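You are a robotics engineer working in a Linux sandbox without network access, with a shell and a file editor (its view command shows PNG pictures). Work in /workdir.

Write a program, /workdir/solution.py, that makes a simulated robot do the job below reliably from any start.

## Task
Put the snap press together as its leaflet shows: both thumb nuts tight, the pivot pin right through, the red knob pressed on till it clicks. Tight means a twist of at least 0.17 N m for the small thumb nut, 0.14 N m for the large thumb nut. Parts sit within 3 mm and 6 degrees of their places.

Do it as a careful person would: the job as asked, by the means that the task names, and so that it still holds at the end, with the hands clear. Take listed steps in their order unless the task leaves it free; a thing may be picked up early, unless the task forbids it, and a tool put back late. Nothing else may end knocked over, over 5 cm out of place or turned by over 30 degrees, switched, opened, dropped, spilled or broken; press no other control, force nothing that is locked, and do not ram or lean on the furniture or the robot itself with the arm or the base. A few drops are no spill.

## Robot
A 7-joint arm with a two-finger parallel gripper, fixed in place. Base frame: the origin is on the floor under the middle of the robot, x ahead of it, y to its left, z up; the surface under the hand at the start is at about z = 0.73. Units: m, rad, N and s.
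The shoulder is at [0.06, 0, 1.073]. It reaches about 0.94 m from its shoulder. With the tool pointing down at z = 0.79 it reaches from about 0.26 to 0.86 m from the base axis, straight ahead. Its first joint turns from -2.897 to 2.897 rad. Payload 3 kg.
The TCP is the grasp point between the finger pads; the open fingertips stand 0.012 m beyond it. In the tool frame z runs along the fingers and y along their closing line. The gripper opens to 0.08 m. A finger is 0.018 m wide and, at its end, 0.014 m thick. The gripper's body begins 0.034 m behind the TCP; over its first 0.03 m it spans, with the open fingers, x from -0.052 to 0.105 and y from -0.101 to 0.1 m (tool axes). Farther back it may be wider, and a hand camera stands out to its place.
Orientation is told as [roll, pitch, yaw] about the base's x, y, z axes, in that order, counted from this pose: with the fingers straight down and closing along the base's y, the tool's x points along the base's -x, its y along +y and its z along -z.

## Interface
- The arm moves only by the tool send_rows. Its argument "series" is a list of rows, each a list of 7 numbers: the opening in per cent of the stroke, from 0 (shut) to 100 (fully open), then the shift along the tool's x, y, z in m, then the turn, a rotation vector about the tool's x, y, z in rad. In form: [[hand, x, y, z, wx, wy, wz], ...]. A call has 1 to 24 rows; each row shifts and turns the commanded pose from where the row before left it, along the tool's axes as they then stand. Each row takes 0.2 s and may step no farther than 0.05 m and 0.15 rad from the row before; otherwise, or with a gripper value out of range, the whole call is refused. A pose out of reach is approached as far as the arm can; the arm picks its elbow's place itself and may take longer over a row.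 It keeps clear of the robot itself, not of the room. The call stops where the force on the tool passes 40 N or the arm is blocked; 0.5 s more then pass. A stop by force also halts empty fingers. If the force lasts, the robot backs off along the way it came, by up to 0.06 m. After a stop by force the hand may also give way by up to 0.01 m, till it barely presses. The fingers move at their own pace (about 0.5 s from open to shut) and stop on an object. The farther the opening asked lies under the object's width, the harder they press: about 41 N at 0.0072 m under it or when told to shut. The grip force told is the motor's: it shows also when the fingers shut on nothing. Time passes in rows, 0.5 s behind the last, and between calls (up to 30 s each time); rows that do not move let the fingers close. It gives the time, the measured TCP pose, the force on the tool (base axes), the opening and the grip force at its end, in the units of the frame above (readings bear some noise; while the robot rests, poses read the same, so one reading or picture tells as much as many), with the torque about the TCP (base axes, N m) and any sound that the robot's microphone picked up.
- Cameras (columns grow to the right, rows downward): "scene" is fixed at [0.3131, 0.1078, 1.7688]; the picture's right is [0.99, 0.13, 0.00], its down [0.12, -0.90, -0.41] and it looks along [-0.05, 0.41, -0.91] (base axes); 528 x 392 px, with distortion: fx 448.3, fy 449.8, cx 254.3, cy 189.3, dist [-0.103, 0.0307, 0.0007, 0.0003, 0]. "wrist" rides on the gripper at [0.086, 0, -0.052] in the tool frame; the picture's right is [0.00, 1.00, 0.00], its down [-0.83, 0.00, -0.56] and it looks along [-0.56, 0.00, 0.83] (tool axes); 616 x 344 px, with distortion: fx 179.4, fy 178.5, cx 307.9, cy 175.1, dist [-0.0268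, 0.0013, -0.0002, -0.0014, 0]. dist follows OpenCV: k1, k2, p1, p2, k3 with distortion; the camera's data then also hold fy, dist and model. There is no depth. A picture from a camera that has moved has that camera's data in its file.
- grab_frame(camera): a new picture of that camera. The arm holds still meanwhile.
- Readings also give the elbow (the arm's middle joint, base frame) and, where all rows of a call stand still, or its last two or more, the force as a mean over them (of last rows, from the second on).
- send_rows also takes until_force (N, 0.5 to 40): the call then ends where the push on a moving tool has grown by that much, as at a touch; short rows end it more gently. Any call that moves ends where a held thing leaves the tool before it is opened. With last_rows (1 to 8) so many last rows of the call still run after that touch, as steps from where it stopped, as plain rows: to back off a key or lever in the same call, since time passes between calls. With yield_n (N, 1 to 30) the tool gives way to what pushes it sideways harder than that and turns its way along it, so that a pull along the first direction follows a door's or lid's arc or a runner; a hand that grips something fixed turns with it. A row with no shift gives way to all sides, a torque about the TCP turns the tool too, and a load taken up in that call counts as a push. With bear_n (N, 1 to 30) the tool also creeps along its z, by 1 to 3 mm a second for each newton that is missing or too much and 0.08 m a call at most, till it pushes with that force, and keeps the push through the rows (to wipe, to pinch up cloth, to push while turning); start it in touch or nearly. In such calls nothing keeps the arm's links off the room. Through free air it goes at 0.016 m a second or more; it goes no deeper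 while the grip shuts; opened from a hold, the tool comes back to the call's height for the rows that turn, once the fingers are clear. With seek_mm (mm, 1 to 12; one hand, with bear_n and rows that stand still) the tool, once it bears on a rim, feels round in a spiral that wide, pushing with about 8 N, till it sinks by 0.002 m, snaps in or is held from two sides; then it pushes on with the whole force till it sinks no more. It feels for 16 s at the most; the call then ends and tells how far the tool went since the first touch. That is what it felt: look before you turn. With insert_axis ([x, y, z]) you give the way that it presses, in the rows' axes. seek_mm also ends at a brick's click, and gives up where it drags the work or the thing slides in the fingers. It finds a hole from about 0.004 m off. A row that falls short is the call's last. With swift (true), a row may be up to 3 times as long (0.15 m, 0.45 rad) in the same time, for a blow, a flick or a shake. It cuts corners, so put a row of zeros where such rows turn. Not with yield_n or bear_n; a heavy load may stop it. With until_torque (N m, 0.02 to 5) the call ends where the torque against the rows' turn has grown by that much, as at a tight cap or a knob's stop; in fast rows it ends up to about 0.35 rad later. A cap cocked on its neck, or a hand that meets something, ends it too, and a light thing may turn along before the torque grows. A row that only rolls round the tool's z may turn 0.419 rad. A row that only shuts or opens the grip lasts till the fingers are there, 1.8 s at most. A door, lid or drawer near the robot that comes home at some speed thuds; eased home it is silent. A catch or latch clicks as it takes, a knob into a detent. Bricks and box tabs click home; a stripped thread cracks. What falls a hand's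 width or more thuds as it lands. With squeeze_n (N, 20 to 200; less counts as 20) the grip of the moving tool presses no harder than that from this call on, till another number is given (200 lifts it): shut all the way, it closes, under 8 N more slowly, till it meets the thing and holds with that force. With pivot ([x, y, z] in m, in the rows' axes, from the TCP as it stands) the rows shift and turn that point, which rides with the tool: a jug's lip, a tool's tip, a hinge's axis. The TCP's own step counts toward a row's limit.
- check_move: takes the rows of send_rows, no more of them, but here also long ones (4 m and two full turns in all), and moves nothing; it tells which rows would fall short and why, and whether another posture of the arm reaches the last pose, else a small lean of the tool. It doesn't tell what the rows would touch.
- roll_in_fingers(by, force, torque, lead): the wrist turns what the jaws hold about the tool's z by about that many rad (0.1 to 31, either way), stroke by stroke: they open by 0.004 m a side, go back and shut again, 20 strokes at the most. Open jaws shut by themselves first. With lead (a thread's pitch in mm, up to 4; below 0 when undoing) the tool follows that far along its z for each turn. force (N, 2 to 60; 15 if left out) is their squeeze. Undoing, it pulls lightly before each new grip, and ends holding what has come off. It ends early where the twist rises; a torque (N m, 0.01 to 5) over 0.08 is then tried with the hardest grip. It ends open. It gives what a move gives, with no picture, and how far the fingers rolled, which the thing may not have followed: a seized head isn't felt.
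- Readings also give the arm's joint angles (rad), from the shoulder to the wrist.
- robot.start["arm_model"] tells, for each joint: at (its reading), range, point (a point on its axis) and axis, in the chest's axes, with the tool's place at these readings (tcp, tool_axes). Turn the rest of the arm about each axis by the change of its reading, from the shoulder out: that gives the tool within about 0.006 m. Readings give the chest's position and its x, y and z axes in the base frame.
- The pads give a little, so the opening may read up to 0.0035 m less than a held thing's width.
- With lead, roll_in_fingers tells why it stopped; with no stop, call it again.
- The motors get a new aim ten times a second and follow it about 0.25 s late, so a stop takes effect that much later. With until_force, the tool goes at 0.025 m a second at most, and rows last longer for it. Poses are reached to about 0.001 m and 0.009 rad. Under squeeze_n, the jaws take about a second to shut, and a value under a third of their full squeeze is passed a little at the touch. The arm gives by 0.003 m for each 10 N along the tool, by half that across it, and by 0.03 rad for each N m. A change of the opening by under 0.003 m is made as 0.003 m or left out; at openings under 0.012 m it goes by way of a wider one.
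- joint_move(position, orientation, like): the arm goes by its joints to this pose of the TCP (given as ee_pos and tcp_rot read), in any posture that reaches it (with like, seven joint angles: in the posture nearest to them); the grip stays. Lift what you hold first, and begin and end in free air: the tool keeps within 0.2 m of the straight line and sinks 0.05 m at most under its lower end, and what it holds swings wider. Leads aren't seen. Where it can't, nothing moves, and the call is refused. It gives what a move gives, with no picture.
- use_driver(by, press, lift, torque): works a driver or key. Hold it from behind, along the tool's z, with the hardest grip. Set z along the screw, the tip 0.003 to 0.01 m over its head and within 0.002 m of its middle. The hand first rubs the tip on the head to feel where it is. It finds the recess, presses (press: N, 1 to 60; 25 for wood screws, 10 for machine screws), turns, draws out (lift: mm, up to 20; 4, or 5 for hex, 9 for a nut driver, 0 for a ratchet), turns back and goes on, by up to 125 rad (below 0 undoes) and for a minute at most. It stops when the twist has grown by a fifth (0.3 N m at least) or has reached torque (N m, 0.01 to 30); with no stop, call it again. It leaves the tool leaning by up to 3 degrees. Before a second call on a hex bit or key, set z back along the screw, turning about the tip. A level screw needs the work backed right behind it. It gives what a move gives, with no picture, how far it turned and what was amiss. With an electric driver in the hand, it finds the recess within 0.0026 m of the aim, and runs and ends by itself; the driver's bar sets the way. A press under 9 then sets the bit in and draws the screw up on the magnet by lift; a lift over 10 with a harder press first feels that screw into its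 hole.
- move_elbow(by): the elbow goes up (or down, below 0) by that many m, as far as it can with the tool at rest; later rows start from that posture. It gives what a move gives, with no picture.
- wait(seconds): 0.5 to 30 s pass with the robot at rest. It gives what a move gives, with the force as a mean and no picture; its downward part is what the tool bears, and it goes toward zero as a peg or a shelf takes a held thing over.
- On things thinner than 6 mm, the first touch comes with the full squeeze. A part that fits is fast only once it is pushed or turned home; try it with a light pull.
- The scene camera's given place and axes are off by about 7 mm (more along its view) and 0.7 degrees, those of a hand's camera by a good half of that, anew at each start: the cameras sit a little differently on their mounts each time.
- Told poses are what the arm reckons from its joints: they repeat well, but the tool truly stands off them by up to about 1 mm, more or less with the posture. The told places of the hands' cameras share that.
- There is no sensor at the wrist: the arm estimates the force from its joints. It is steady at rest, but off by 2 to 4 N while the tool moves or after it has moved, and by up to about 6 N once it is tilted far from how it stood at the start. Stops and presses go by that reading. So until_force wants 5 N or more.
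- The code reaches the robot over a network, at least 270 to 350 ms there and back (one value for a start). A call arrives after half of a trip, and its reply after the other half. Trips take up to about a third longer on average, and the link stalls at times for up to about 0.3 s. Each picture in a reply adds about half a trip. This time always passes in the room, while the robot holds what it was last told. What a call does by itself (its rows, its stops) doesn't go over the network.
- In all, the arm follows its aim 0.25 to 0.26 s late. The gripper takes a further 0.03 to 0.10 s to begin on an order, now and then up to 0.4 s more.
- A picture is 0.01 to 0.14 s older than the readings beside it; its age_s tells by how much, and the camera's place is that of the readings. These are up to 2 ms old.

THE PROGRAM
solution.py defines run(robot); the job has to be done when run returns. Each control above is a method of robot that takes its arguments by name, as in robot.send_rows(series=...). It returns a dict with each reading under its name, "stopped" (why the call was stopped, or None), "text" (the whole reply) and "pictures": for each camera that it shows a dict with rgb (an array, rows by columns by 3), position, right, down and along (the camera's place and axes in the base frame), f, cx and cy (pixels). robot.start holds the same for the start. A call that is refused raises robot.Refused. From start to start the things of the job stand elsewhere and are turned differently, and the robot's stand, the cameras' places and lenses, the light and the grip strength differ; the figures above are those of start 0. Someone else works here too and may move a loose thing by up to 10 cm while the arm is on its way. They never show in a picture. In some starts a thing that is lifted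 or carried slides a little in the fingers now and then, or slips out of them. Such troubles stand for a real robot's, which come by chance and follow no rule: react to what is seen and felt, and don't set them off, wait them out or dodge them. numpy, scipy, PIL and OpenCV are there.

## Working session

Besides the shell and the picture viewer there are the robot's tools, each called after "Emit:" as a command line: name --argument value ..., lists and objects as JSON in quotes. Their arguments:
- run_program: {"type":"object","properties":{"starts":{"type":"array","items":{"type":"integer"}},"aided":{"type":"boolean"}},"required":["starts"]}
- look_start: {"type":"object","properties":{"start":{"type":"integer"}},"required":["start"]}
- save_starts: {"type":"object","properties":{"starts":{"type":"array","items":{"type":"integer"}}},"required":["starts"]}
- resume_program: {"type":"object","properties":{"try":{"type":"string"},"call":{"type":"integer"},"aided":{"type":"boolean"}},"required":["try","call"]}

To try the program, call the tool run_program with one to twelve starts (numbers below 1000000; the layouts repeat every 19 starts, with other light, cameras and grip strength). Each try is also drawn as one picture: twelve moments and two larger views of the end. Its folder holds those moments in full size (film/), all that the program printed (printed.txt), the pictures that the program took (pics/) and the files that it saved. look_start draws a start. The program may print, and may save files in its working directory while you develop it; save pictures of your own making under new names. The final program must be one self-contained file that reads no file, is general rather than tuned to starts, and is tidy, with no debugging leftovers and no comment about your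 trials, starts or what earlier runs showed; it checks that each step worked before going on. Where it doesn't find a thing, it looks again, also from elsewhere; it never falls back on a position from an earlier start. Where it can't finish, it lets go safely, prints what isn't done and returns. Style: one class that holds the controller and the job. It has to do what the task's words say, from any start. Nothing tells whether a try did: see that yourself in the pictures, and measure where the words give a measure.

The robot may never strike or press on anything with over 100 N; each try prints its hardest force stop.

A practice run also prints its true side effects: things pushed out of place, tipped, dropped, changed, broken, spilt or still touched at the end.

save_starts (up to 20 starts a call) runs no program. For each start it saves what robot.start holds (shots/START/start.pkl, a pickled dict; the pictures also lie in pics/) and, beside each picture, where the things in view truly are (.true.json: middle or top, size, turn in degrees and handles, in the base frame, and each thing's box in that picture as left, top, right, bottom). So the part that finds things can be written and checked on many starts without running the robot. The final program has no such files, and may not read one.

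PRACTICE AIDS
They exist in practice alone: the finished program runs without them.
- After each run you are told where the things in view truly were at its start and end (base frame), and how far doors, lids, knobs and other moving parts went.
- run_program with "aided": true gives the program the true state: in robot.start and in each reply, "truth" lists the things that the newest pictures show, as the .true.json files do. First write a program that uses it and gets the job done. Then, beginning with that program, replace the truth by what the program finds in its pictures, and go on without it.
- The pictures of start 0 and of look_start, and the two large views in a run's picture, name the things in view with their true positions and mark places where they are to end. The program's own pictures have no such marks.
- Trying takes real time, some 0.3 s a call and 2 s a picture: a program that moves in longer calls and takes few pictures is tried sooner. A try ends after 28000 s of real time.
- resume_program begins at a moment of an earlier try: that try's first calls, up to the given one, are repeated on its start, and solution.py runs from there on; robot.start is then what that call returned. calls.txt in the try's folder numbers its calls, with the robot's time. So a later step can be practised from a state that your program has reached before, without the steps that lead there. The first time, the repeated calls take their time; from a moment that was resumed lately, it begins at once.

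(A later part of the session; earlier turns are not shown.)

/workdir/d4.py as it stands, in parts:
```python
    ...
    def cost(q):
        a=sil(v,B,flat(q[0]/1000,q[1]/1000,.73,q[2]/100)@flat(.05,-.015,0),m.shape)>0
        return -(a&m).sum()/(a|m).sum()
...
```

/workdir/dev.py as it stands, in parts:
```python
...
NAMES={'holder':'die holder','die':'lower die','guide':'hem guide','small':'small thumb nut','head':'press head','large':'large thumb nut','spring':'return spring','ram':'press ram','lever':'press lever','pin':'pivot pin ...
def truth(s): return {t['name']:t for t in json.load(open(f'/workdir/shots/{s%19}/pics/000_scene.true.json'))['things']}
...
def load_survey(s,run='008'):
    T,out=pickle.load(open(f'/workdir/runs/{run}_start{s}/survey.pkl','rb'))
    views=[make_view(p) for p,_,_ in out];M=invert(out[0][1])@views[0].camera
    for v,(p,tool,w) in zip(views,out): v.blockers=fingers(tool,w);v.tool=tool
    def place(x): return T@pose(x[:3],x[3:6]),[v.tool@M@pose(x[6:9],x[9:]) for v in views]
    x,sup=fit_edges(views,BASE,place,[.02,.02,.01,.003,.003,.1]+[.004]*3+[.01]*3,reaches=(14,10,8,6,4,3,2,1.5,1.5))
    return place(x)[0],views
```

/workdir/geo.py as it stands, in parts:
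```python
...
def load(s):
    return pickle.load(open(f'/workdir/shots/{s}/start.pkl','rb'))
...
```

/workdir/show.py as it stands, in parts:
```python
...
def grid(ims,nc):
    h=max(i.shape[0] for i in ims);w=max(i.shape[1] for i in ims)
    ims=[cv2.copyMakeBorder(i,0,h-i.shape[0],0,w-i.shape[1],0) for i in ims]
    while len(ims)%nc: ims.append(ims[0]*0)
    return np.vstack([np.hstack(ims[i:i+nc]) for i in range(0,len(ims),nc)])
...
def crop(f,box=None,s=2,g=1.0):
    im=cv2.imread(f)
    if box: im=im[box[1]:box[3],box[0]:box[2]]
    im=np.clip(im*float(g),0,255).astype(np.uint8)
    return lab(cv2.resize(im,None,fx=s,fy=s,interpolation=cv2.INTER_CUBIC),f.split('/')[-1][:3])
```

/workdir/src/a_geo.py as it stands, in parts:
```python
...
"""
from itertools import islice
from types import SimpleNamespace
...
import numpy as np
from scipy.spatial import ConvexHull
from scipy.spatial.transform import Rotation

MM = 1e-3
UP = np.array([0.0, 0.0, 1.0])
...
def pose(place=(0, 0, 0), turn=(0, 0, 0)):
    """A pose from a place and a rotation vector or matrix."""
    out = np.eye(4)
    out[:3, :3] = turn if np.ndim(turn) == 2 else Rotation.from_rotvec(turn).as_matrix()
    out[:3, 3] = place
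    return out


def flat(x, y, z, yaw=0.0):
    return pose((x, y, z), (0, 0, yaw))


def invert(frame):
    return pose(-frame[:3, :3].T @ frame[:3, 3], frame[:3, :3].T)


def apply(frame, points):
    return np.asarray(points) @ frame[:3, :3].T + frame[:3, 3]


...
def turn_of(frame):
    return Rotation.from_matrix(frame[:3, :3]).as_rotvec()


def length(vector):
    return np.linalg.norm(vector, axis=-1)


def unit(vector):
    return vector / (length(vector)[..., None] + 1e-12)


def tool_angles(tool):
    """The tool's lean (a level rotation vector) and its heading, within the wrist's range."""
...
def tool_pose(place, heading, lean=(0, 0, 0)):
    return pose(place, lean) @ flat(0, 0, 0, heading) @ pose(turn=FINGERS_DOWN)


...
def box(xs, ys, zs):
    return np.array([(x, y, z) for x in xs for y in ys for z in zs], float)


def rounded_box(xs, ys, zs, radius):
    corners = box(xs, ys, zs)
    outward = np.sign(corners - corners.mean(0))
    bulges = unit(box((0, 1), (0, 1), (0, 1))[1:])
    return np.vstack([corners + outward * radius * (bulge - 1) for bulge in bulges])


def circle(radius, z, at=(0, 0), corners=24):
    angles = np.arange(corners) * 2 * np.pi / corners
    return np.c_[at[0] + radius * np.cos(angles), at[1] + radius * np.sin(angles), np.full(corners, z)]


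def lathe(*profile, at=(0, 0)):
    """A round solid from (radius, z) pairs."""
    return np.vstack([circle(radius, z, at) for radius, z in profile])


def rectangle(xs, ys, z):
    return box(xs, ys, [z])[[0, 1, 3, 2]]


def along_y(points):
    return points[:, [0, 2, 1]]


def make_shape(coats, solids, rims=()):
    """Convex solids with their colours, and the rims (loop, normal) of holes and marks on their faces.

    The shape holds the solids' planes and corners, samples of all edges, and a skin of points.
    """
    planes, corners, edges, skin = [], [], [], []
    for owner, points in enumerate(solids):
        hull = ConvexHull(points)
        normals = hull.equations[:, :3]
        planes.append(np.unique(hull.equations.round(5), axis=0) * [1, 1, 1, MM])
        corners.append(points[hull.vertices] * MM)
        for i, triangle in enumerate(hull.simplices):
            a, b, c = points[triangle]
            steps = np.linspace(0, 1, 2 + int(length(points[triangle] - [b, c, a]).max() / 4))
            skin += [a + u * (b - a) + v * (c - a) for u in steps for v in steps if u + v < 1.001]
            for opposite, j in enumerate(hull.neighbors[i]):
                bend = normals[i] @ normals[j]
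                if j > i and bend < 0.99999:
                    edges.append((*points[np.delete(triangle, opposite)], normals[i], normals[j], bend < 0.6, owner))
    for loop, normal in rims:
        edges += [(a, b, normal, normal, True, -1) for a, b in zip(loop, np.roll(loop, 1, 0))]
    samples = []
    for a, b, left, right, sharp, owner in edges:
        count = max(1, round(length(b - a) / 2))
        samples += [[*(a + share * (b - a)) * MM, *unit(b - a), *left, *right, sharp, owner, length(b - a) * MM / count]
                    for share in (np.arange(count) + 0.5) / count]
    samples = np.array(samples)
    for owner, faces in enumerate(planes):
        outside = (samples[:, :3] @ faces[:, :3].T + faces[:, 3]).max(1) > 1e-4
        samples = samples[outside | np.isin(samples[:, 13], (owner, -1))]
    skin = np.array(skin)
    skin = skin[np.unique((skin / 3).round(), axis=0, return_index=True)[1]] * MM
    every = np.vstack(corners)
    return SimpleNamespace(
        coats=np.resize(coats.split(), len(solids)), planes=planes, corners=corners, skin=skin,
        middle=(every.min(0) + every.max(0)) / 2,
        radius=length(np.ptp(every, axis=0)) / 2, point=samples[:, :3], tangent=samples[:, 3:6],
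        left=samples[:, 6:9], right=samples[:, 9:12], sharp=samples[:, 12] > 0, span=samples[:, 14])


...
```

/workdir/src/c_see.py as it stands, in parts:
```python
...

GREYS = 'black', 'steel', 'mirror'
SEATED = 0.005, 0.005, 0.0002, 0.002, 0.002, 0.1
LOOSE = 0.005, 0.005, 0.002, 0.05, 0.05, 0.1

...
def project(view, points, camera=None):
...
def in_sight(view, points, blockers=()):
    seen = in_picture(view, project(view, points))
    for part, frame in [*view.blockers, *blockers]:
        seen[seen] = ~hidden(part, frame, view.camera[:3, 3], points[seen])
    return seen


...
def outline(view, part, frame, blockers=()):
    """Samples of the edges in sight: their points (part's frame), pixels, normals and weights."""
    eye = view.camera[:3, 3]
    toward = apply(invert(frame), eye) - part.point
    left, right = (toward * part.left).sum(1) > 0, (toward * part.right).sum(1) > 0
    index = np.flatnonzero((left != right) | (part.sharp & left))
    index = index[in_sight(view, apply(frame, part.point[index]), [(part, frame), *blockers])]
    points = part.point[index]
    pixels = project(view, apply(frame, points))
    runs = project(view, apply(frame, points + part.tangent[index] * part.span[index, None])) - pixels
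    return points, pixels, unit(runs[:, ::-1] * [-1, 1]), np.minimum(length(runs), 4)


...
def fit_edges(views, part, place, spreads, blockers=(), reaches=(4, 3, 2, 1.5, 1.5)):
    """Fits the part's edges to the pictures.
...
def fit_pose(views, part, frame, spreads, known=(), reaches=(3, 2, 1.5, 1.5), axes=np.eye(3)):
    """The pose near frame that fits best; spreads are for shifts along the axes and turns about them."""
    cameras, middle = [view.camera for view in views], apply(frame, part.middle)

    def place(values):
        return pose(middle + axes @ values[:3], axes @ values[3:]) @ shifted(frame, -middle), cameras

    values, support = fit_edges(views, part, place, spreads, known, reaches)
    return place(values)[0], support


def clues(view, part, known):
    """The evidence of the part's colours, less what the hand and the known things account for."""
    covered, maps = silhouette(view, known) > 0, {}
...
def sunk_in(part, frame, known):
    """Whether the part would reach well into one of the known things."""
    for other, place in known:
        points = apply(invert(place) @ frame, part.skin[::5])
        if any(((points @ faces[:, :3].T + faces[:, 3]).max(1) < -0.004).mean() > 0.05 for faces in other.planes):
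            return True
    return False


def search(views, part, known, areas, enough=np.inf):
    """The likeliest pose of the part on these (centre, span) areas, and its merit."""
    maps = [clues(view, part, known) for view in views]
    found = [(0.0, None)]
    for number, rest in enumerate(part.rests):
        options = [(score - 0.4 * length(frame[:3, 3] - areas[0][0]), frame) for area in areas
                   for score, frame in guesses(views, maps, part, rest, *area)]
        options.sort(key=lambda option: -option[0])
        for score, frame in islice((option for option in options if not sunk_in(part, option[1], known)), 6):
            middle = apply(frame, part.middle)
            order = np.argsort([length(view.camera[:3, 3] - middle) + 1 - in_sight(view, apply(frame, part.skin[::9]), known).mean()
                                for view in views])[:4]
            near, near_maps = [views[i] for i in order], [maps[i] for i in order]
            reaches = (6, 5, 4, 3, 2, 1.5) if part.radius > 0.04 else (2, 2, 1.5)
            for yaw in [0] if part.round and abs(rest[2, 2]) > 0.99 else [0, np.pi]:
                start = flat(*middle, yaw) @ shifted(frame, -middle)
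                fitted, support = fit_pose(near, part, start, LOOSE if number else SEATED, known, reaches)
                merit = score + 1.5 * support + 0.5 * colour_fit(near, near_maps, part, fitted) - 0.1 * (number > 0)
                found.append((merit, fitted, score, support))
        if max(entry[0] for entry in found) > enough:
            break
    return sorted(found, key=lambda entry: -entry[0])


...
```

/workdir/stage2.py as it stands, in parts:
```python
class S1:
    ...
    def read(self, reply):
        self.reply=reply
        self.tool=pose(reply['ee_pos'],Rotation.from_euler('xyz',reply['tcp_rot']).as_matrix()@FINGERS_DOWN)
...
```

View /workdir/start0/pics/000_scene.png

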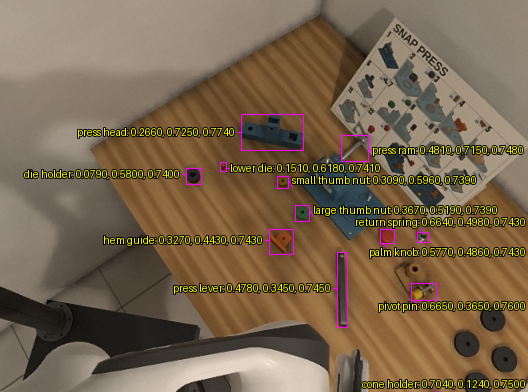

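```bash
cd /workdir; cat show.py geo.py | head -60; python3 -c "
import pickle,numpy as np
np.set_printoptions(precision=4,suppress=True,linewidth=170)
s=pickle.load(open('shots/0/start.pkl','rb'))
print(s.keys())
for k,v in s['arm_model'].items(): print(k,v)
print(s['text'][:1500])
"; python3 -c "
import json
for t in json.load(open('shots/0/pics/000_scene.true.json'))['things']: print({k:v for k,v in t.items() if k!='box'})
"; ls runs runs/008_start0 v | head -120
```

```text
import sys,glob,cv2,numpy as np
def grid(ims,nc):
    h=max(i.shape[0] for i in ims);w=max(i.shape[1] for i in ims)
    ims=[cv2.copyMakeBorder(i,0,h-i.shape[0],0,w-i.shape[1],0) for i in ims]
    while len(ims)%nc: ims.append(ims[0]*0)
    return np.vstack([np.hstack(ims[i:i+nc]) for i in range(0,len(ims),nc)])
def lab(im,t):
    im=np.ascontiguousarray(im); cv2.putText(im,str(t),(4,16),0,0.55,(0,255,255),2); return im
def crop(f,box=None,s=2,g=1.0):
    im=cv2.imread(f)
    if box: im=im[box[1]:box[3],box[0]:box[2]]
    im=np.clip(im*float(g),0,255).astype(np.uint8)
    return lab(cv2.resize(im,None,fx=s,fy=s,interpolation=cv2.INTER_CUBIC),f.split('/')[-1][:3])
import numpy as np, cv2, pickle, json
def load(s):
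    return pickle.load(open(f'/workdir/shots/{s}/start.pkl','rb'))
def camjson(p):
    d=json.load(open(p.replace('.png','.json')))
    d={k:(np.array(v) if isinstance(v,list) else v) for k,v in d.items()}
    d['rgb']=cv2.imread(p)[:,:,::-1].copy()
    return d
def KR(p):
    K=np.array([[p['f'],0,p['cx']],[0,p['fy'],p['cy']],[0,0,1.]])
    R=np.array([p['right'],p['down'],p['along']],float)
    return K,R
def ray(p,uv):
    K,R=KR(p)
    n=cv2.undistortPoints(np.array(uv,float).reshape(-1,1,2),K,np.array(p['dist'],float)).reshape(-1,2)
    return np.c_[n,np.ones(len(n))]@R
def back(p,uv,z):
    d=ray(p,uv); t=(z-p['position'][2])/d[:,2]
    return p['position']+d*t[:,None]
def proj(p,X):
    K,R=KR(p)
    c=(np.array(X,float).reshape(-1,3)-p['position'])@R.T
    x=c[:,0]/c[:,2];y=c[:,1]/c[:,2];r2=x*x+y*y
    k1,k2,p1,p2,k3=p['dist']
    f=1+k1*r2+k2*r2*r2+k3*r2**3
    return np.c_[p['f']*(x*f+2*p1*x*y+p2*(r2+2*x*x))+p['cx'],p['fy']*(y*f+p1*(r2+2*y*y)+2*p2*x*y)+p['cy']]
dict_keys(['stopped', 'text', 'time_s', 'ee_pos', 'tcp_rot', 'contact_force', 'torque', 'width', 'finger_force', 'joint angles', 'elbow', 'chest position', 'chest axes', 'pictures', 'arm_model'])
at [0.16773, -0.45134, 0.01571, 2.62271, 0.0082, 0.96883, 0.17645]
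range [[-2.86234, 2.86234], [-1.72788, 1.72788], [-2.86234, 2.86234], [0.10472, 3.03687], [-2.86234, 2.86234], [-0.57596, 3.12414], [-3.64774, 2.07694]]
point [[0.06, 0.0, 0.0], [0.06, 0.0, 0.0], [-0.0759, -0.023, 0.2844], [-0.0029, -0.0093, 0.3203], [0.3547, 0.0554, 0.1714], [0.3547, 0.0554, 0.1714], [0.4415, 0.0709, 0.0645]]
axis [[0.0, 0.0, 1.0], [-0.1669, 0.986, 0.0], [-0.43, -0.0728, 0.8999], [-0.1808, 0.9835, -0.0068], [0.8121, 0.1453, -0.5652], [-0.1762, 0.9844, -0.0001], [0.0013, 0.0001, -1.0]]
slides [False, False, False, False, False, False, False]
tcp [0.4416, 0.0709, -0.0355]
tool_axes [[-1.0, -0.0008, -0.0013], [-0.0008, 1.0, 0.0001], [0.0013, 0.0001, -1.0]]
time_s: 0.0
ee_pos: [0.4415, 0.0708, 1.0375]
tcp_rot: [0.0, -0.002, 0.0]
contact_force: [0.0, 0.0, 0.0]
torque: [0.0, 0.0, 0.0]
width: 0.08
finger_force: 0.0
joint angles: [0.168, -0.452, 0.016, 2.623, 0.009, 0.969, 0.176]
elbow: [-0.0031, -0.009, 1.3929]
chest position: [-0.0, 0.0001, 1.0731]
chest axes: [[1.0, 0.0, 0.0], [0.0, 1.0, 0.0], [0.0, 0.0, 1.0]]
{'name': 'die holder', 'centre': [0.079, 0.58, 0.74], 'size': [0.036, 0.036, 0.019], 'yaw': 83.0, 'tilt': 0, 'foot_top_z': [0.73, 0.749]}
{'name': 'lower die', 'centre': [0.151, 0.618, 0.741], 'size': [0.014, 0.014, 0.022], 'yaw': 105.0, 'tilt': 0, 'foot_top_z': [0.73, 0.752]}
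{'name': 'hem guide', 'centre': [0.327, 0.443, 0.743], 'size': [0.052, 0.042, 0.026], 'yaw': -38.0, 'tilt': 0, 'foot_top_z': [0.73, 0.756]}
{'name': 'press head', 'centre': [0.266, 0.725, 0.774], 'size': [0.158, 0.036, 0.088], 'yaw': 175.0, 'tilt': 0, 'foot_top_z': [0.73, 0.818]}
{'name': 'return spring', 'centre': [0.664, 0.498, 0.743], 'size': [0.02, 0.019, 0.026], 'yaw': 62.0, 'tilt': 0, 'foot_top_z': [0.73, 0.756]}
{'name': 'press ram', 'centre': [0.481, 0.715, 0.748], 'size': [0.022, 0.022, 0.084], 'yaw': 109.0, 'tilt': 73, 'foot_top_z': [0.721, 0.774]}
{'name': 'press lever', 'centre': [0.478, 0.345, 0.745], 'size': [0.17, 0.014, 0.03], 'yaw': 97.0, 'tilt': 0, 'foot_top_z': [0.73, 0.76]}
{'name': 'pivot pin', 'centre': [0.665, 0.365, 0.76], 'size': [0.02, 0.062, 0.02], 'yaw': -56.0, 'tilt': 0, 'foot_top_z': [0.75, 0.77]}
{'name': 'small thumb nut', 'centre': [0.309, 0.596, 0.739], 'size': [0.025, 0.025, 0.018], 'yaw': -137.0, 'tilt': 0, 'foot_top_z': [0.73, 0.748]}
{'name': 'large thumb nut', 'centre': [0.367, 0.519, 0.739], 'size': [0.034, 0.034, 0.018], 'yaw': -19.0, 'tilt': 0, 'foot_top_z': [0.73, 0.748]}
{'name': 'palm knob', 'centre': [0.577, 0.486, 0.743], 'size': [0.034, 0.034, 0.026], 'yaw': -60.0, 'tilt': 0, 'foot_top_z': [0.73, 0.756]}
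{'name': 'cone holder', 'centre': [0.704, 0.124, 0.75], 'size': [0.035, 0.035, 0.041], 'yaw': -45.0, 'tilt': 0, 'foot_top_z': [0.73, 0.771]}
{'name': 'cone holder', 'centre': [0.752, 0.076, 0.75], 'size': [0.035, 0.035, 0.041], 'yaw': -45.0, 'tilt': 0, 'foot_top_z': [0.73, 0.771]}
runs:
002_start1
003_start9
004_start9
005_start9
006_start9
007_start0
007_start1
007_start2
007_start3
007_start4
007_start5
007_start6
007_start7
007_start8
007_start9
008_start0
008_start13
008_start17
008_start3
008_start4
008_start9

runs/008_start0:
calls.txt
film
film.png
log.txt
pics
printed.txt
solution.py
survey.pkl

v:
a.png
b.png
c.png
h0.png
h13.png
h17.png
h3.png
h4.png
h9.png
l1.png
l2.png
m0.png
m18.png
m9.png
```

```bash
cd /workdir; ls runs/005_start9/pics runs/008_start0/pics | head -70; python3 -c "
from show import *
import glob
fs=sorted(glob.glob('runs/008_start0/pics/*wrist.png'))
print(len(fs))
cv2.imwrite('v/a.png',grid([crop(f,None,1) for f in fs[-17::2]],3))
"
```

```text
runs/005_start9/pics:
000_scene.json
000_scene.png
000_wrist.json
000_wrist.png
005_wrist.json
005_wrist.png
009_wrist.json
009_wrist.png
014_wrist.json
014_wrist.png
019_wrist.json
019_wrist.png
024_wrist.json
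024_wrist.png
028_wrist.json
028_wrist.png
034_wrist.json
034_wrist.png
039_wrist.json
039_wrist.png
044_wrist.json
044_wrist.png
049_wrist.json
049_wrist.png
054_wrist.json
054_wrist.png
059_wrist.json
059_wrist.png
064_wrist.json
064_wrist.png
069_wrist.json
069_wrist.png
074_wrist.json
074_wrist.png
079_wrist.json
079_wrist.png
084_wrist.json
084_wrist.png
089_wrist.json
089_wrist.png
094_wrist.json
094_wrist.png
099_wrist.json
099_wrist.png
103_wrist.json
103_wrist.png
108_wrist.json
108_wrist.png
113_wrist.json
113_wrist.png
118_wrist.json
118_wrist.png
122_scene.json
122_scene.png
124_scene.json
124_scene.png
126_scene.json
126_scene.png

runs/008_start0/pics:
000_scene.json
000_scene.png
000_wrist.json
000_wrist.png
002_wrist.json
002_wrist.png
004_wrist.json
004_wrist.png
007_wrist.json
19
```

View /workdir/v/a.png

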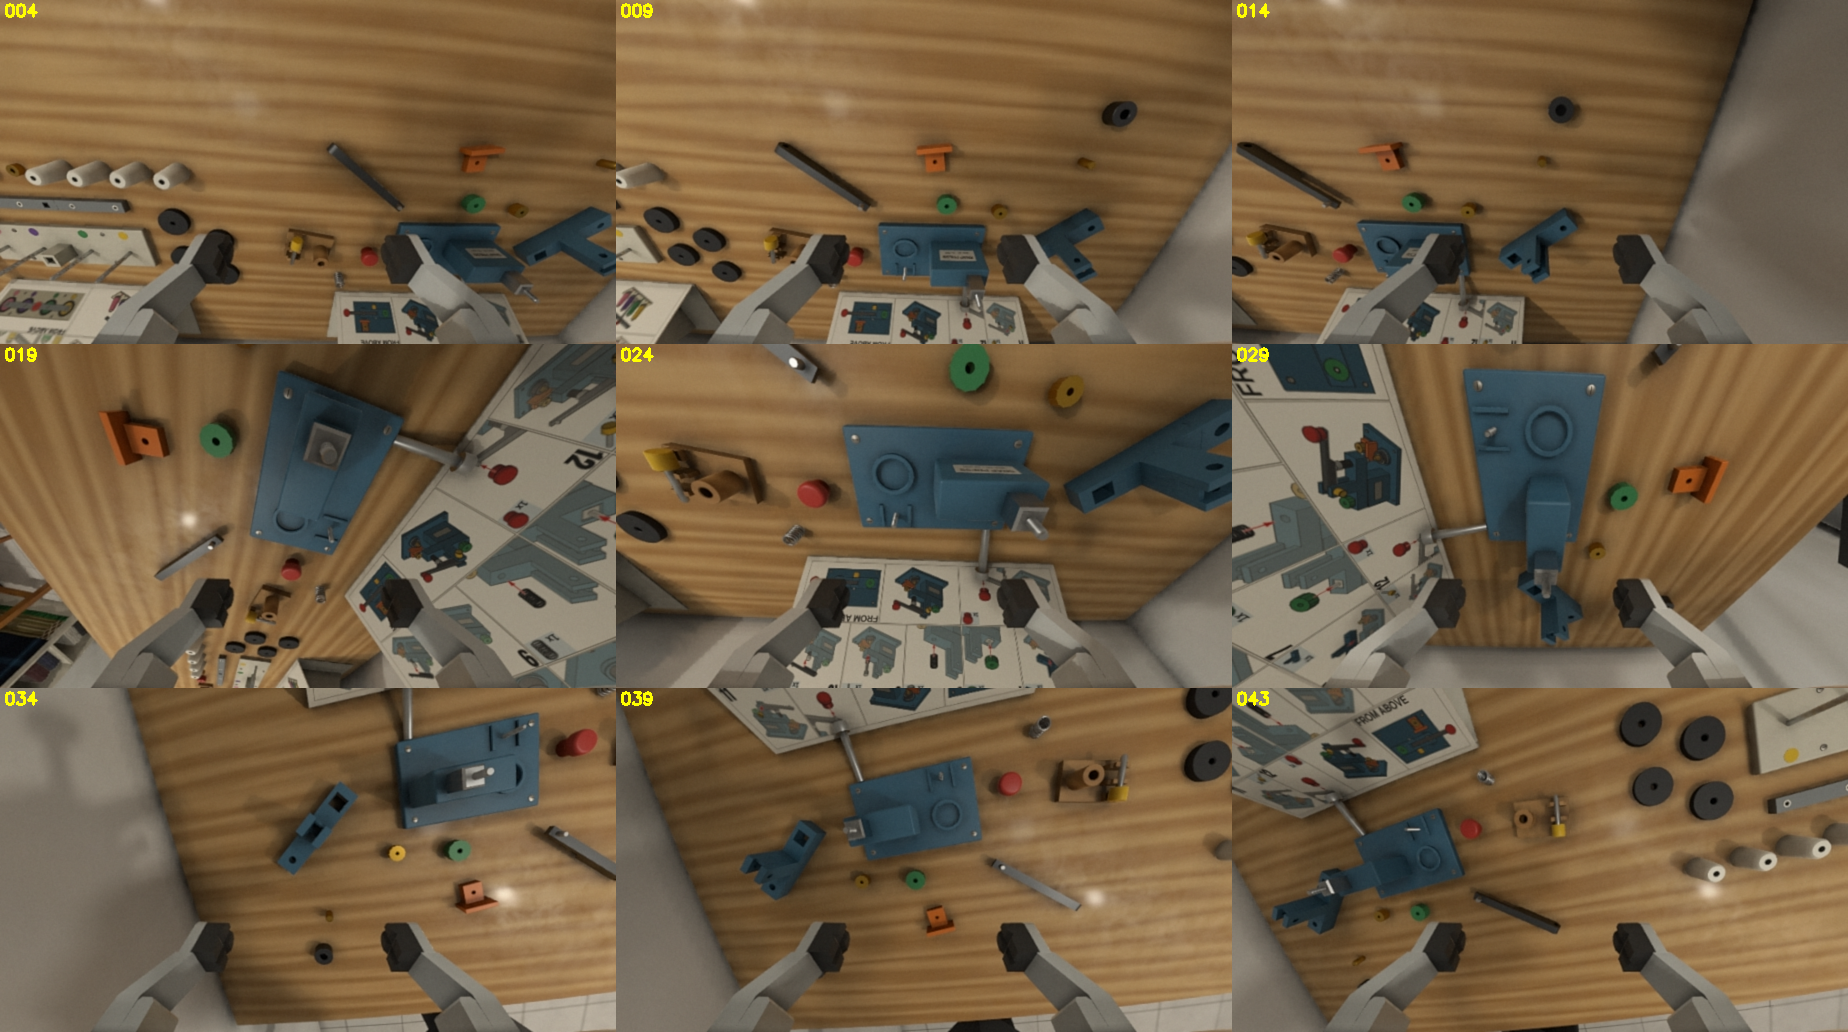

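```bash
cd /workdir; cp -r src src_old; python3 - <<'E'
import re
s=open('src/a_geo.py').read()
s=s.replace("from itertools import islice","from itertools import islice, product")
s=s.replace("from scipy.spatial import ConvexHull\n","from scipy.spatial import ConvexHull, cKDTree\n")
s=s.replace('''def unit(vector):''','''def dot(a, b):
    return (a * b).sum(-1)


def unit(vector):''')
s=s.replace('''def make_shape(coats''','''def thinned(points, cell):
    return points[np.unique((points / cell).round(), axis=0, return_index=True)[1]]


def make_shape(coats''')
s=s.replace('''    skin = np.array(skin)
    skin = skin[np.unique((skin / 3).round(), axis=0, return_index=True)[1]] * MM
    every = np.vstack(corners)
''','''    every = np.vstack(corners)
''')
s=s.replace('''        coats=np.resize(coats.split(), len(solids)), planes=planes, corners=corners, skin=skin,
        middle=(every.min(0) + every.max(0)) / 2,
        radius=length(np.ptp(every, axis=0)) / 2, point=samples[:, :3], tangent=samples[:, 3:6],
        left=samples[:, 6:9], right=samples[:, 9:12], sharp=samples[:, 12] > 0, span=samples[:, 14])''','''        coats=np.resize(coats.split(), len(solids)), planes=planes, corners=corners, edges=samples,
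        skin=thinned(np.vstack(skin), 2) * MM, middle=(every.min(0) + every.max(0)) / 2,
        radius=length(np.ptp(every, axis=0)) / 2)''')
s=s.replace('''            steps = np.linspace(0, 1, 2 + int(length(points[triangle] - [b, c, a]).max() / 4))
            skin += [a + u * (b - a) + v * (c - a) for u in steps for v in steps if u + v < 1.001]
''','''            steps = 1 + int(length(points[triangle] - [b, c, a]).max() / 2.5)
            u, v = np.array(np.tril_indices(steps + 1))[..., None] / steps
            skin.append(a + u * (b - a) + v * (c - b))
''')
s=s.replace('''    The shape holds the solids' planes and corners, samples of all edges, and a skin of points.
''','''    The shape holds the solids' planes and corners, a skin of points, and samples of all edges:
    point, tangent, the normals of the two faces, whether it is sharp, its solid and its length.
''')
open('src/a_geo.py','w').write(s.rstrip()+'\n')
s=open('src/c_see.py').read()
s=s.replace('''    eye = view.camera[:3, 3]
    toward = apply(invert(frame), eye) - part.point
    left, right = (toward * part.left).sum(1) > 0, (toward * part.right).sum(1) > 0
    index = np.flatnonzero((left != right) | (part.sharp & left))
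    index = index[in_sight(view, apply(frame, part.point[index]), [(part, frame), *blockers])]
    points = part.point[index]
    pixels = project(view, apply(frame, points))
    runs = project(view, apply(frame, points + part.tangent[index] * part.span[index, None])) - pixels
''','''    edges = part.edges
    toward = apply(invert(frame), view.camera[:3, 3]) - edges[:, :3]
    left, right = dot(toward, edges[:, 6:9]) > 0, dot(toward, edges[:, 9:12]) > 0
    edges = edges[(left != right) | (left & (edges[:, 12] > 0))]
    edges = edges[in_sight(view, apply(frame, edges[:, :3]), [(part, frame), *blockers])]
    points = edges[:, :3]
    pixels = project(view, apply(frame, points))
    runs = project(view, apply(frame, points + edges[:, 3:6] * edges[:, 14:])) - pixels
''')
s=s.replace('''    values, support = fit_edges(views, part, place, spreads, known, reaches)
    return place(values)[0], support
''','''    values, support = fit_edges(views, part, place, spreads, known, reaches)
    fitted = place(values)[0]
    if part.round:
        fitted = fitted @ flat(0, 0, 0, -turn_of(invert(frame) @ fitted)[2])
    return fitted, support
''')
s=s.replace('''                found.append((merit, fitted, score, support))
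        if max(entry[0] for entry in found) > enough:
            break
    return sorted(found, key=lambda entry: -entry[0])''','''                best = max(best, (merit, fitted), key=lambda entry: entry[0])
            if best[0] > SURE:
                return best
    return best''').replace("    found = [(0.0, None)]\n","    best = 0.0, None\n").replace("def search(views, part, known, areas, enough=np.inf):","def search(views, part, known, areas):").replace('"""The likeliest pose of the part on these (centre, span) areas, and its merit."""','"""The merit of the likeliest pose of the part on these (centre, span) areas, and that pose."""')
s=s.replace("GREYS = 'black', 'steel', 'mirror'\n","GREYS = 'black', 'steel', 'mirror'\nLIKELY, SURE = 1.55, 2.1\n")
s=s.replace("part.skin[::5]","part.skin[::11]").replace("part.skin[::9]","part.skin[::23]")
open('src/c_see.py','w').write(s)
E
cat > src/b_parts.py <<'E'


def drum(radius, low, high, bevel=0.0, at=(0, 0)):
    return lathe((radius - bevel, low), (radius, low + bevel), (radius, high - bevel), (radius - bevel, high), at=at)


def both_faces(loop, low, high, turn=lambda points: points):
    """The rims of a hole that goes through from one height to another."""
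    return [(turn(loop + [0, 0, z]), turn(UP[None] * side)[0]) for z, side in ((low, -1), (high, 1))]


# ---------------------------------------------------------------- the hand, the press and its parts

def grip(xs, ys, zs, axis=1, cost=0.0):
    """The holds on a block that the pads close on along an axis: (tool's pose, width, cost) each."""
    block, holds = box(xs, ys, zs) * MM, []
    middle = block.mean(0)
    for side, pitch in product((1, -1), np.radians(np.arange(0, 360, 10))):
        closing = side * np.eye(3)[axis]
        fingers = Rotation.from_rotvec(closing * pitch).apply(np.eye(3)[axis - 1])
        front = ((block - middle) @ fingers).min()
        holds += [(pose(middle + fingers * (front + depth * MM - FINGERTIP), np.c_[np.cross(closing, fingers), closing, fingers]),
                   np.ptp(block[:, axis]), cost + shallow)
                  for depth, shallow in GRIP_DEPTHS if depth < 9.5 - front / MM]
    return holds


def round_grip(radius, low, high, cost=0.0):
    holds = grip((0, 0), (-radius, radius), (low, high), 1, cost)
    return holds[:len(holds) // 2]


def make_part(name, shape, downs=((0, 0, -1),), round=False, holds=(), on=None, seat=(0, 0, 0), turn=(0, 0, 0), entry=0):
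    """A shape with the directions, in its own frame, on which it can rest; a round one is so about z.

    It belongs at the seat in the frame of the part that it goes on, and it comes there along its own
    z from the entry, where it may first touch.
    """
    rests = [pose(turn=Rotation.align_vectors([-UP], [down])[0].as_matrix()) for down in downs]
    tools, widths, costs = map(np.array, zip(*holds)) if holds else ((), (), ())
    return SimpleNamespace(name=name, rests=rests, round=round, holds=tools, widths=widths, costs=costs, on=on,
                           seat=pose(np.array(seat) * MM, turn), entry=entry * MM, **vars(shape))


FINGERTIP = 0.012
GRIP_DEPTHS = (4, 1.6), (6, 0.7), (9, 0.25), (12, 0.05), (15, 0.0)
FINGER = make_shape('any', [box((-9, 9), (0, 15), (-6, 12)),
                            np.vstack([box((-9, 9), (7, 15), [-5]), box((-11, 11), (10, 27), (-25, -40))])])
PALM = make_shape('any', [np.vstack([box((-24, 24), (-102, 102), [-33]), box((-34, 34), (-102, 102), (-46, -104))])])
WRIST = make_shape('any', [np.vstack([lathe((12, -30), (23, -45), (23, -75), at=(86, 0)), box([30], (-22, 22), (-60, -104))]),
                           lathe((45, -54), (54, -56), (54, -104), (48, -170)), drum(68, -290, -165)])

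ROUND_RESTS = (0, 0, -1), (1, 0, 0), (0, 0, 1)
FLAT_RESTS = (0, 0, -1), (0, 1, 0), (0, -1, 0)
BASE = make_part('base', make_shape(
    'blue blue blue steel steel steel steel blue blue',
    [rounded_box((-150, 50), (-50, 80), (-2, 14), 3), rounded_box((-140.3, -47.1), (-20, 20), (5, 80), 3),
     drum(23.7, 10, 18.4), box((-123.8, -63.3), (-20.2, -19), (38, 60.5)),
     np.vstack([box((-126, -104), (-11, 11), (79, 104.7)), box((-123.2, -106.8), (-8.2, 8.2), [107.5])]),
     lathe((4, 95), (4, 123.3), (2, 125.3), at=(-115, 0)), lathe((3, 10), (3, 39.5), (1, 41.5), at=(0, 56)),
     box((-19.8, -16), (38, 75), (10, 17)), box((16, 19.8), (38, 75), (10, 17))],
    [(circle(19.1, 18.4), UP)]))
LEAFLET = make_part('leaflet', make_shape(
    'any', [np.vstack([box((-280, 147), (148, 341), [0]), box((-280, 147), [294], [262])])]))
STAND = make_part('pin stand', make_shape(
    'any', [box((-73, 19), (-17, 43), (0, 10)), drum(13.5, 0, 46, at=(-50, 13)), box((-14, 14), (-17, 0), (0, 19)),
            box((-12, 12), (7, 12), (0, 32)), box((-12, 12), (28, 34), (0, 32))]))

HOLDER = make_part(
    'die holder', make_shape('black', [drum(18, 0, 18)], [(circle(7.4, 18), UP)]),
    ROUND_RESTS, True, round_grip(18, 0, 18), BASE, (0, 0, 14), entry=5)
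DIE = make_part(
    'lower die', make_shape('brass', [drum(7, 0, 22, 1)]),
    ROUND_RESTS[:2], True, round_grip(7, 8, 21), HOLDER, (0, 0, 8), entry=10)
GUIDE = make_part(
    'hem guide', make_shape('orange', [box((-26, 26), (-25.7, -18.3), (0, 25.7)), box((-15, 15), (-20, 16), (0, 12))],
                            both_faces(circle(3.5, 0), 0, 12)),
    [(0, 0, -1), (0, -1, 0), (0, 0.371, 0.929)], False,
    grip((-15, 15), (-6, 10), (0, 12), 0) + grip((-26, 26), (-25.7, -18.3), (8, 25.7), 0, 0.9)
    + grip((-8, 8), (-25.7, -18.3), (12, 25.7), 1, 0.7), BASE, (0, 56, 14), entry=28)
SMALL_NUT = make_part(
    'small thumb nut', make_shape('brass', [drum(12.4, 3, 18), drum(8, 0, 4)], both_faces(circle(3.2, 0), 0, 18)),
    ROUND_RESTS, True, round_grip(12.4, 3, 18), BASE, (0, 56, 26), entry=16)
HEAD = make_part(
    'press head', make_shape(
        'blue', [box((-140, 18.5), (-18, 18), (0, 28)), box((-76, -47), (-18, -7.6), (20, 88)),
                 box((-76, -47), (7.6, 18), (20, 88)), box((-76, -71), (-18, 18), (20, 86))],
        both_faces(circle(6.25, 0), 0, 28) + both_faces(rectangle((-126.2, -103.8), (-11.2, 11.2), 0), 0, 28)
        + both_faces(circle(4.3, 0, (-60, 76)), -18, 18, along_y)),
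    FLAT_RESTS, False, grip((-70, -52), (-18, 18), (70, 88)) + grip((-76, -47), (-9, 9), (70, 88), 0, 0.6),
    BASE, (0, 0, 80), entry=46)
LARGE_NUT = make_part(
    'large thumb nut', make_shape('green', [drum(16.8, 3, 18), drum(10, 0, 4)], both_faces(circle(4, 0), 0, 18)),
    ROUND_RESTS, True, round_grip(16.8, 3, 18), HEAD, (-115, 0, 28), entry=18)
SPRING = make_part(
    'return spring', make_shape('steel', [drum(9.3, 0, 25.8, 0.6)], both_faces(circle(7.4, 0), 0, 25.8)),
    ROUND_RESTS[:2], True, round_grip(9.3, 6, 25.8), HEAD, (0, 0, 28))
RAM = make_part(
    'press ram', make_shape('steel mirror', [drum(11, 72, 84), lathe((5, 0), (6, 1), (6, 74))]),
    [(0, 0, -1), (0.9975, 0, -0.07), (0.95, 0, -0.31), (0, 0, 1)], True,
    round_grip(11, 72, 84) + round_grip(6, 44, 60, 0.5) + round_grip(6, 26, 42, 1.0), HEAD, (0, 0, -18), entry=72)
LEVER = make_part(
    'press lever', make_shape(
        'black black steel',
        [np.vstack([along_y(drum(10, -7, 7, at=(0, 10))), box([75], (-7, 7), [0]), box([88], (-7, 7), (13, 20))]),
         box((80, 160), (-7, 7), (13, 20)), drum(4, 15, 30.5, at=(148, 0))],
        both_faces(circle(4.25, 0, (0, 10)), -7, 7, along_y)),
    FLAT_RESTS, False, grip((50, 66), (-7, 7), (0, 20)) + grip((28, 44), (-7, 7), (0, 20), 1, 0.6)
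    + grip((82, 98), (-7, 7), (13, 20), 1, 0.8), HEAD, (-60, 0, 66), entry=22)
PIN = make_part(
    'pivot pin', make_shape('brass steel', [drum(10, -17.5, 0, 1), lathe((3.7, -1), (3.7, 41), (1.5, 44))]),
    [(1, 0, 0), (0, 0, -1)], True, round_grip(10, -17.5, -7.5), HEAD, (-60, -18, 76), (-np.pi / 2, 0, 0), -44)
KNOB = make_part(
    'palm knob', make_shape('red', [drum(12.7, 0, 16), lathe((16.8, 14.6), (16.8, 22.1), (15.8, 24.5), (13.6, 25.5))]),
    ROUND_RESTS, True, round_grip(16.8, 14.6, 22.1), LEVER, (148, 0, 20), entry=10.5)

LEAFLET_ORDER = HOLDER, DIE, GUIDE, SMALL_NUT, HEAD, LARGE_NUT, SPRING, RAM, LEVER, PIN, KNOB
SEARCH_ORDER = HEAD, GUIDE, LARGE_NUT, KNOB, LEVER, HOLDER, PIN, SMALL_NUT, DIE, RAM, SPRING
E
cat > src/d_plan.py <<'E'


# ---------------------------------------------------------------- planning

GAP = 0.010
OUT_OF_REACH = 50.0
FINGER_POINTS = np.vstack([thinned(FINGER.skin, 0.005), *FINGER.corners])
BODY_POINTS = np.vstack([thinned(PALM.skin, 0.009), *PALM.corners, thinned(WRIST.skin[WRIST.skin[:, 2] > -0.07], 0.008),
                         thinned(WRIST.skin, 0.025)])
HAND_POINTS = np.float32(np.vstack([FINGER_POINTS, FINGER_POINTS * [1, -1, 1], BODY_POINTS]))
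HAND_SIDES = np.float32(np.repeat([0.5, -0.5, 0], [len(FINGER_POINTS)] * 2 + [len(BODY_POINTS)]))
SPINS = np.array([flat(0, 0, 0, angle) for angle in np.radians(np.arange(0, 360, 15))])


def hand_shapes(tool, opening):
    return [(PALM, tool)] + [(FINGER, tool @ flat(0, 0, 0, side) @ flat(0, opening / 2, 0)) for side in (0, np.pi)]


def hand_clouds(tools, openings):
    """Points all over the hand, for each of these poses and openings."""
    tools = np.float32(tools)
    spread = HAND_SIDES[:, None] * (np.float32(openings)[..., None] * tools[:, :3, 1])[:, None]
    return HAND_POINTS @ tools[:, :3, :3].transpose(0, 2, 1) + tools[:, None, :3, 3] + spread


def headroom(clouds, obstacles, ground, margins):
    """For each sideways margin, how far each cloud of points stands over the ground and the obstacles."""
    cell = margins[0] / 2
    low = np.array([clouds[..., 0].min(), clouds[..., 1].min()]) - margins[-1]
    rows, columns = [((clouds[..., axis] - low[axis]) / cell + 0.5).astype(np.int32) for axis in (0, 1)]
    relief = np.full(np.array([rows.max(), columns.max()]) + int(margins[-1] / cell) + 1, ground, np.float32)
    cells = np.round((obstacles[:, :2] - low) / cell).astype(int)
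    inside = ((cells >= 0) & (cells < relief.shape)).all(1)
    np.maximum.at(relief, tuple(cells[inside].T), np.float32(obstacles[inside, 2]))
    index, rooms = rows * relief.shape[1] + columns, []
    for more in np.diff([0, *margins]):
        size = 2 * round(more / cell) + 1
        relief = cv2.dilate(relief, cv2.getStructuringElement(cv2.MORPH_ELLIPSE, (size, size)))
        rooms.append((clouds[..., 2] - relief.take(index)).min(1))
    return np.array(rooms)


def strain(tools, shoulder):
    """A cost that grows as the arm, with its elbow up, nears the end of its reach or of its wrist's ranges."""
    fingers, camera_side = tools[..., :3, 2], tools[..., :3, 0]
    flange = tools[..., :3, 3] - 0.207 * fingers - shoulder
    forearm = unit(flange * [1, 1, 0]) - UP / 2
    for _ in range(3):
        offset = unit(forearm - dot(forearm, fingers)[..., None] * fingers)
        wrist = flange - 0.088 * offset
        stretch = length(wrist)
        dip = np.arccos(np.minimum((stretch ** 2 + 0.0476) / (0.7856 * stretch), 1))[..., None] + 0.21
        forearm = unit(wrist) * np.cos(dip) + unit(np.cross(wrist, np.cross(wrist, UP))) * np.sin(dip)
    roll = np.arctan2(dot(np.cross(offset, camera_side), fingers), -dot(offset, camera_side))
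    roll = abs((roll + 0.75 * np.pi) % (2 * np.pi) - np.pi)
    bend = np.arccos(np.clip(dot(forearm, fingers), -1, 1))
    nearness = np.array([(stretch - 0.685) / 0.032, (0.33 - stretch) / 0.07, (roll - 2.3) / 0.42, (0.55 - bend) / 0.35])
    return (np.maximum(nearness, 0) ** 2 + OUT_OF_REACH * (nearness > 1)).sum(0) + 0.01 * roll


def station(part, frame, obstacles, ground, shoulder):
    """For each hold of the part at this pose, the best pose of the tool, coming from above, and its cost."""
    tools = (frame @ (SPINS if part.round else SPINS[:1]))[None] @ part.holds[:, None]
    lean = np.arccos(np.clip(-tools[..., 2, 2], -1, 1))
    costs = (lean / 0.5) ** 2 + (tools[..., 2, 1] / 0.2) ** 2 + OUT_OF_REACH * (lean > 1.13)
    open_to = costs < 8
    costs[open_to] += strain(tools[open_to], shoulder)
    open_to = costs < 8
    costs[~open_to] = OUT_OF_REACH
    if open_to.any():
        clouds = hand_clouds(tools[open_to], part.widths[open_to.nonzero()[0]] + GAP)
        rooms = headroom(clouds, obstacles, ground, (0.002, 0.004, 0.008, 0.014))
        own = headroom(clouds, apply(frame, part.skin), ground, [0.002])[0]
        costs[open_to] += OUT_OF_REACH * (np.minimum(rooms[0], own) < 0.0007)
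        costs[open_to] += [0.8, 0.4, 0.15] @ np.clip(1 - rooms[1:] / 0.003, 0, 1)
    best = np.arange(len(costs)), costs.argmin(1)
    return SimpleNamespace(frame=frame, tools=tools[best], costs=costs[best])


def carry(part, start, end):
    """The best way to take the part from one station to another in one hold."""
    costs = part.costs + start.costs + end.costs
    best = costs.argmin()
    hold = invert(start.frame) @ start.tools[best]
    return SimpleNamespace(cost=costs[best], hold=hold, width=part.widths[best], goal=end.tools[best] @ invert(hold))


def between(start, end, step, turn=0.14):
    """The tool's poses on the way, so far apart at the most; the heading keeps within the wrist's range."""
    (lean, heading), (last_lean, last_heading) = tool_angles(start), tool_angles(end)
    shift = end[:3, 3] - start[:3, 3]
    count = 1 + int(max(length(shift) / step, (abs(last_heading - heading) + length(last_lean - lean)) / turn))
    return [tool_pose(start[:3, 3] + share * shift, heading + share * (last_heading - heading),
                      lean + share * (last_lean - lean)) for share in np.arange(1, count + 1) / count]
E
sed -i '/^def fingers/,/^PALM=/d' dev.py; sed -i 's/fingers(tool,w)/hand_shapes(tool,w)/' dev.py
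cat > t7.py <<'E'
import time;t=time.time()
exec(open('dev.py').read());print('import',time.time()-t,len(HAND_POINTS),{p.name:(len(p.skin),len(p.holds)) for p in (BASE,LEAFLET,*LEAFLET_ORDER)})
for s in range(19):
    st=pickle.load(open(f'shots/{s}/start.pkl','rb'));sh=np.array(st['chest position'])+st['arm_model']['point'][1];tr=truth(s)
    r=[np.hypot(*(np.array(tr[n]['centre'])-sh)[:2]) for n in NAMES.values()]
    print(s,sh.round(3),'%.2f %.2f'%(min(r),max(r)),tr['die holder']['foot_top_z'],{k:tr[n]['tilt'] for k,n in NAMES.items() if tr[n]['tilt']},np.round(st['arm_model']['range'][6],2))
E
python3 t7.py
```

```text
import 6.549704551696777 1984 {'base': (23094, 0), 'leaflet': (90399, 0), 'die holder': (1088, 160), 'lower die': (348, 148), 'hem guide': (1789, 1068), 'small thumb nut': (681, 156), 'press head': (7916, 720), 'large thumb nut': (1018, 156), 'return spring': (538, 160), 'press ram': (1162, 456), 'press lever': (2562, 1068), 'pivot pin': (752, 132), 'palm knob': (1226, 126)}
0 [0.06 0.   1.07] 0.52 0.83 [0.73, 0.749] {'ram': 73} [-3.65  2.08]
1 [0.06 0.   1.07] 0.44 0.72 [0.73, 0.749] {} [-3.65  2.08]
2 [0.06 0.   1.07] 0.34 0.69 [0.73, 0.749] {} [-3.65  2.08]
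3 [0.06 0.   1.07] 0.51 0.87 [0.73, 0.749] {} [-3.65  2.08]
4 [0.06 0.   1.07] 0.50 0.87 [0.73, 0.749] {} [-3.65  2.08]
5 [0.06 0.   1.07] 0.37 0.73 [0.73, 0.749] {} [-3.65  2.08]
6 [0.06 0.   1.07] 0.47 0.82 [0.73, 0.749] {} [-3.65  2.08]
7 [0.06 0.   1.07] 0.50 0.83 [0.73, 0.749] {} [-3.65  2.08]
8 [ 0.06 -0.    1.07] 0.40 0.75 [0.73, 0.749] {} [-3.65  2.08]
9 [0.06 0.   1.07] 0.33 0.76 [0.73, 0.749] {} [-3.65  2.08]
10 [0.06 0.   1.07] 0.43 0.81 [0.73, 0.749] {} [-3.65  2.08]
11 [ 0.06 -0.    1.07] 0.45 0.81 [0.73, 0.749] {} [-3.65  2.08]
12 [0.06 0.   1.07] 0.45 0.68 [0.73, 0.749] {} [-3.65  2.08]
13 [0.06 0.   1.07] 0.43 0.85 [0.73, 0.749] {} [-3.65  2.08]
14 [0.06 0.   1.07] 0.58 0.85 [0.73, 0.749] {} [-3.65  2.08]
15 [0.06 0.   1.07] 0.51 0.82 [0.73, 0.749] {} [-3.65  2.08]
16 [0.06 0.   1.07] 0.49 0.82 [0.73, 0.749] {} [-3.65  2.08]
17 [0.06 0.   1.07] 0.52 0.87 [0.73, 0.749] {} [-3.65  2.08]
18 [0.06 0.   1.07] 0.41 0.79 [0.73, 0.749] {} [-3.65  2.08]
```

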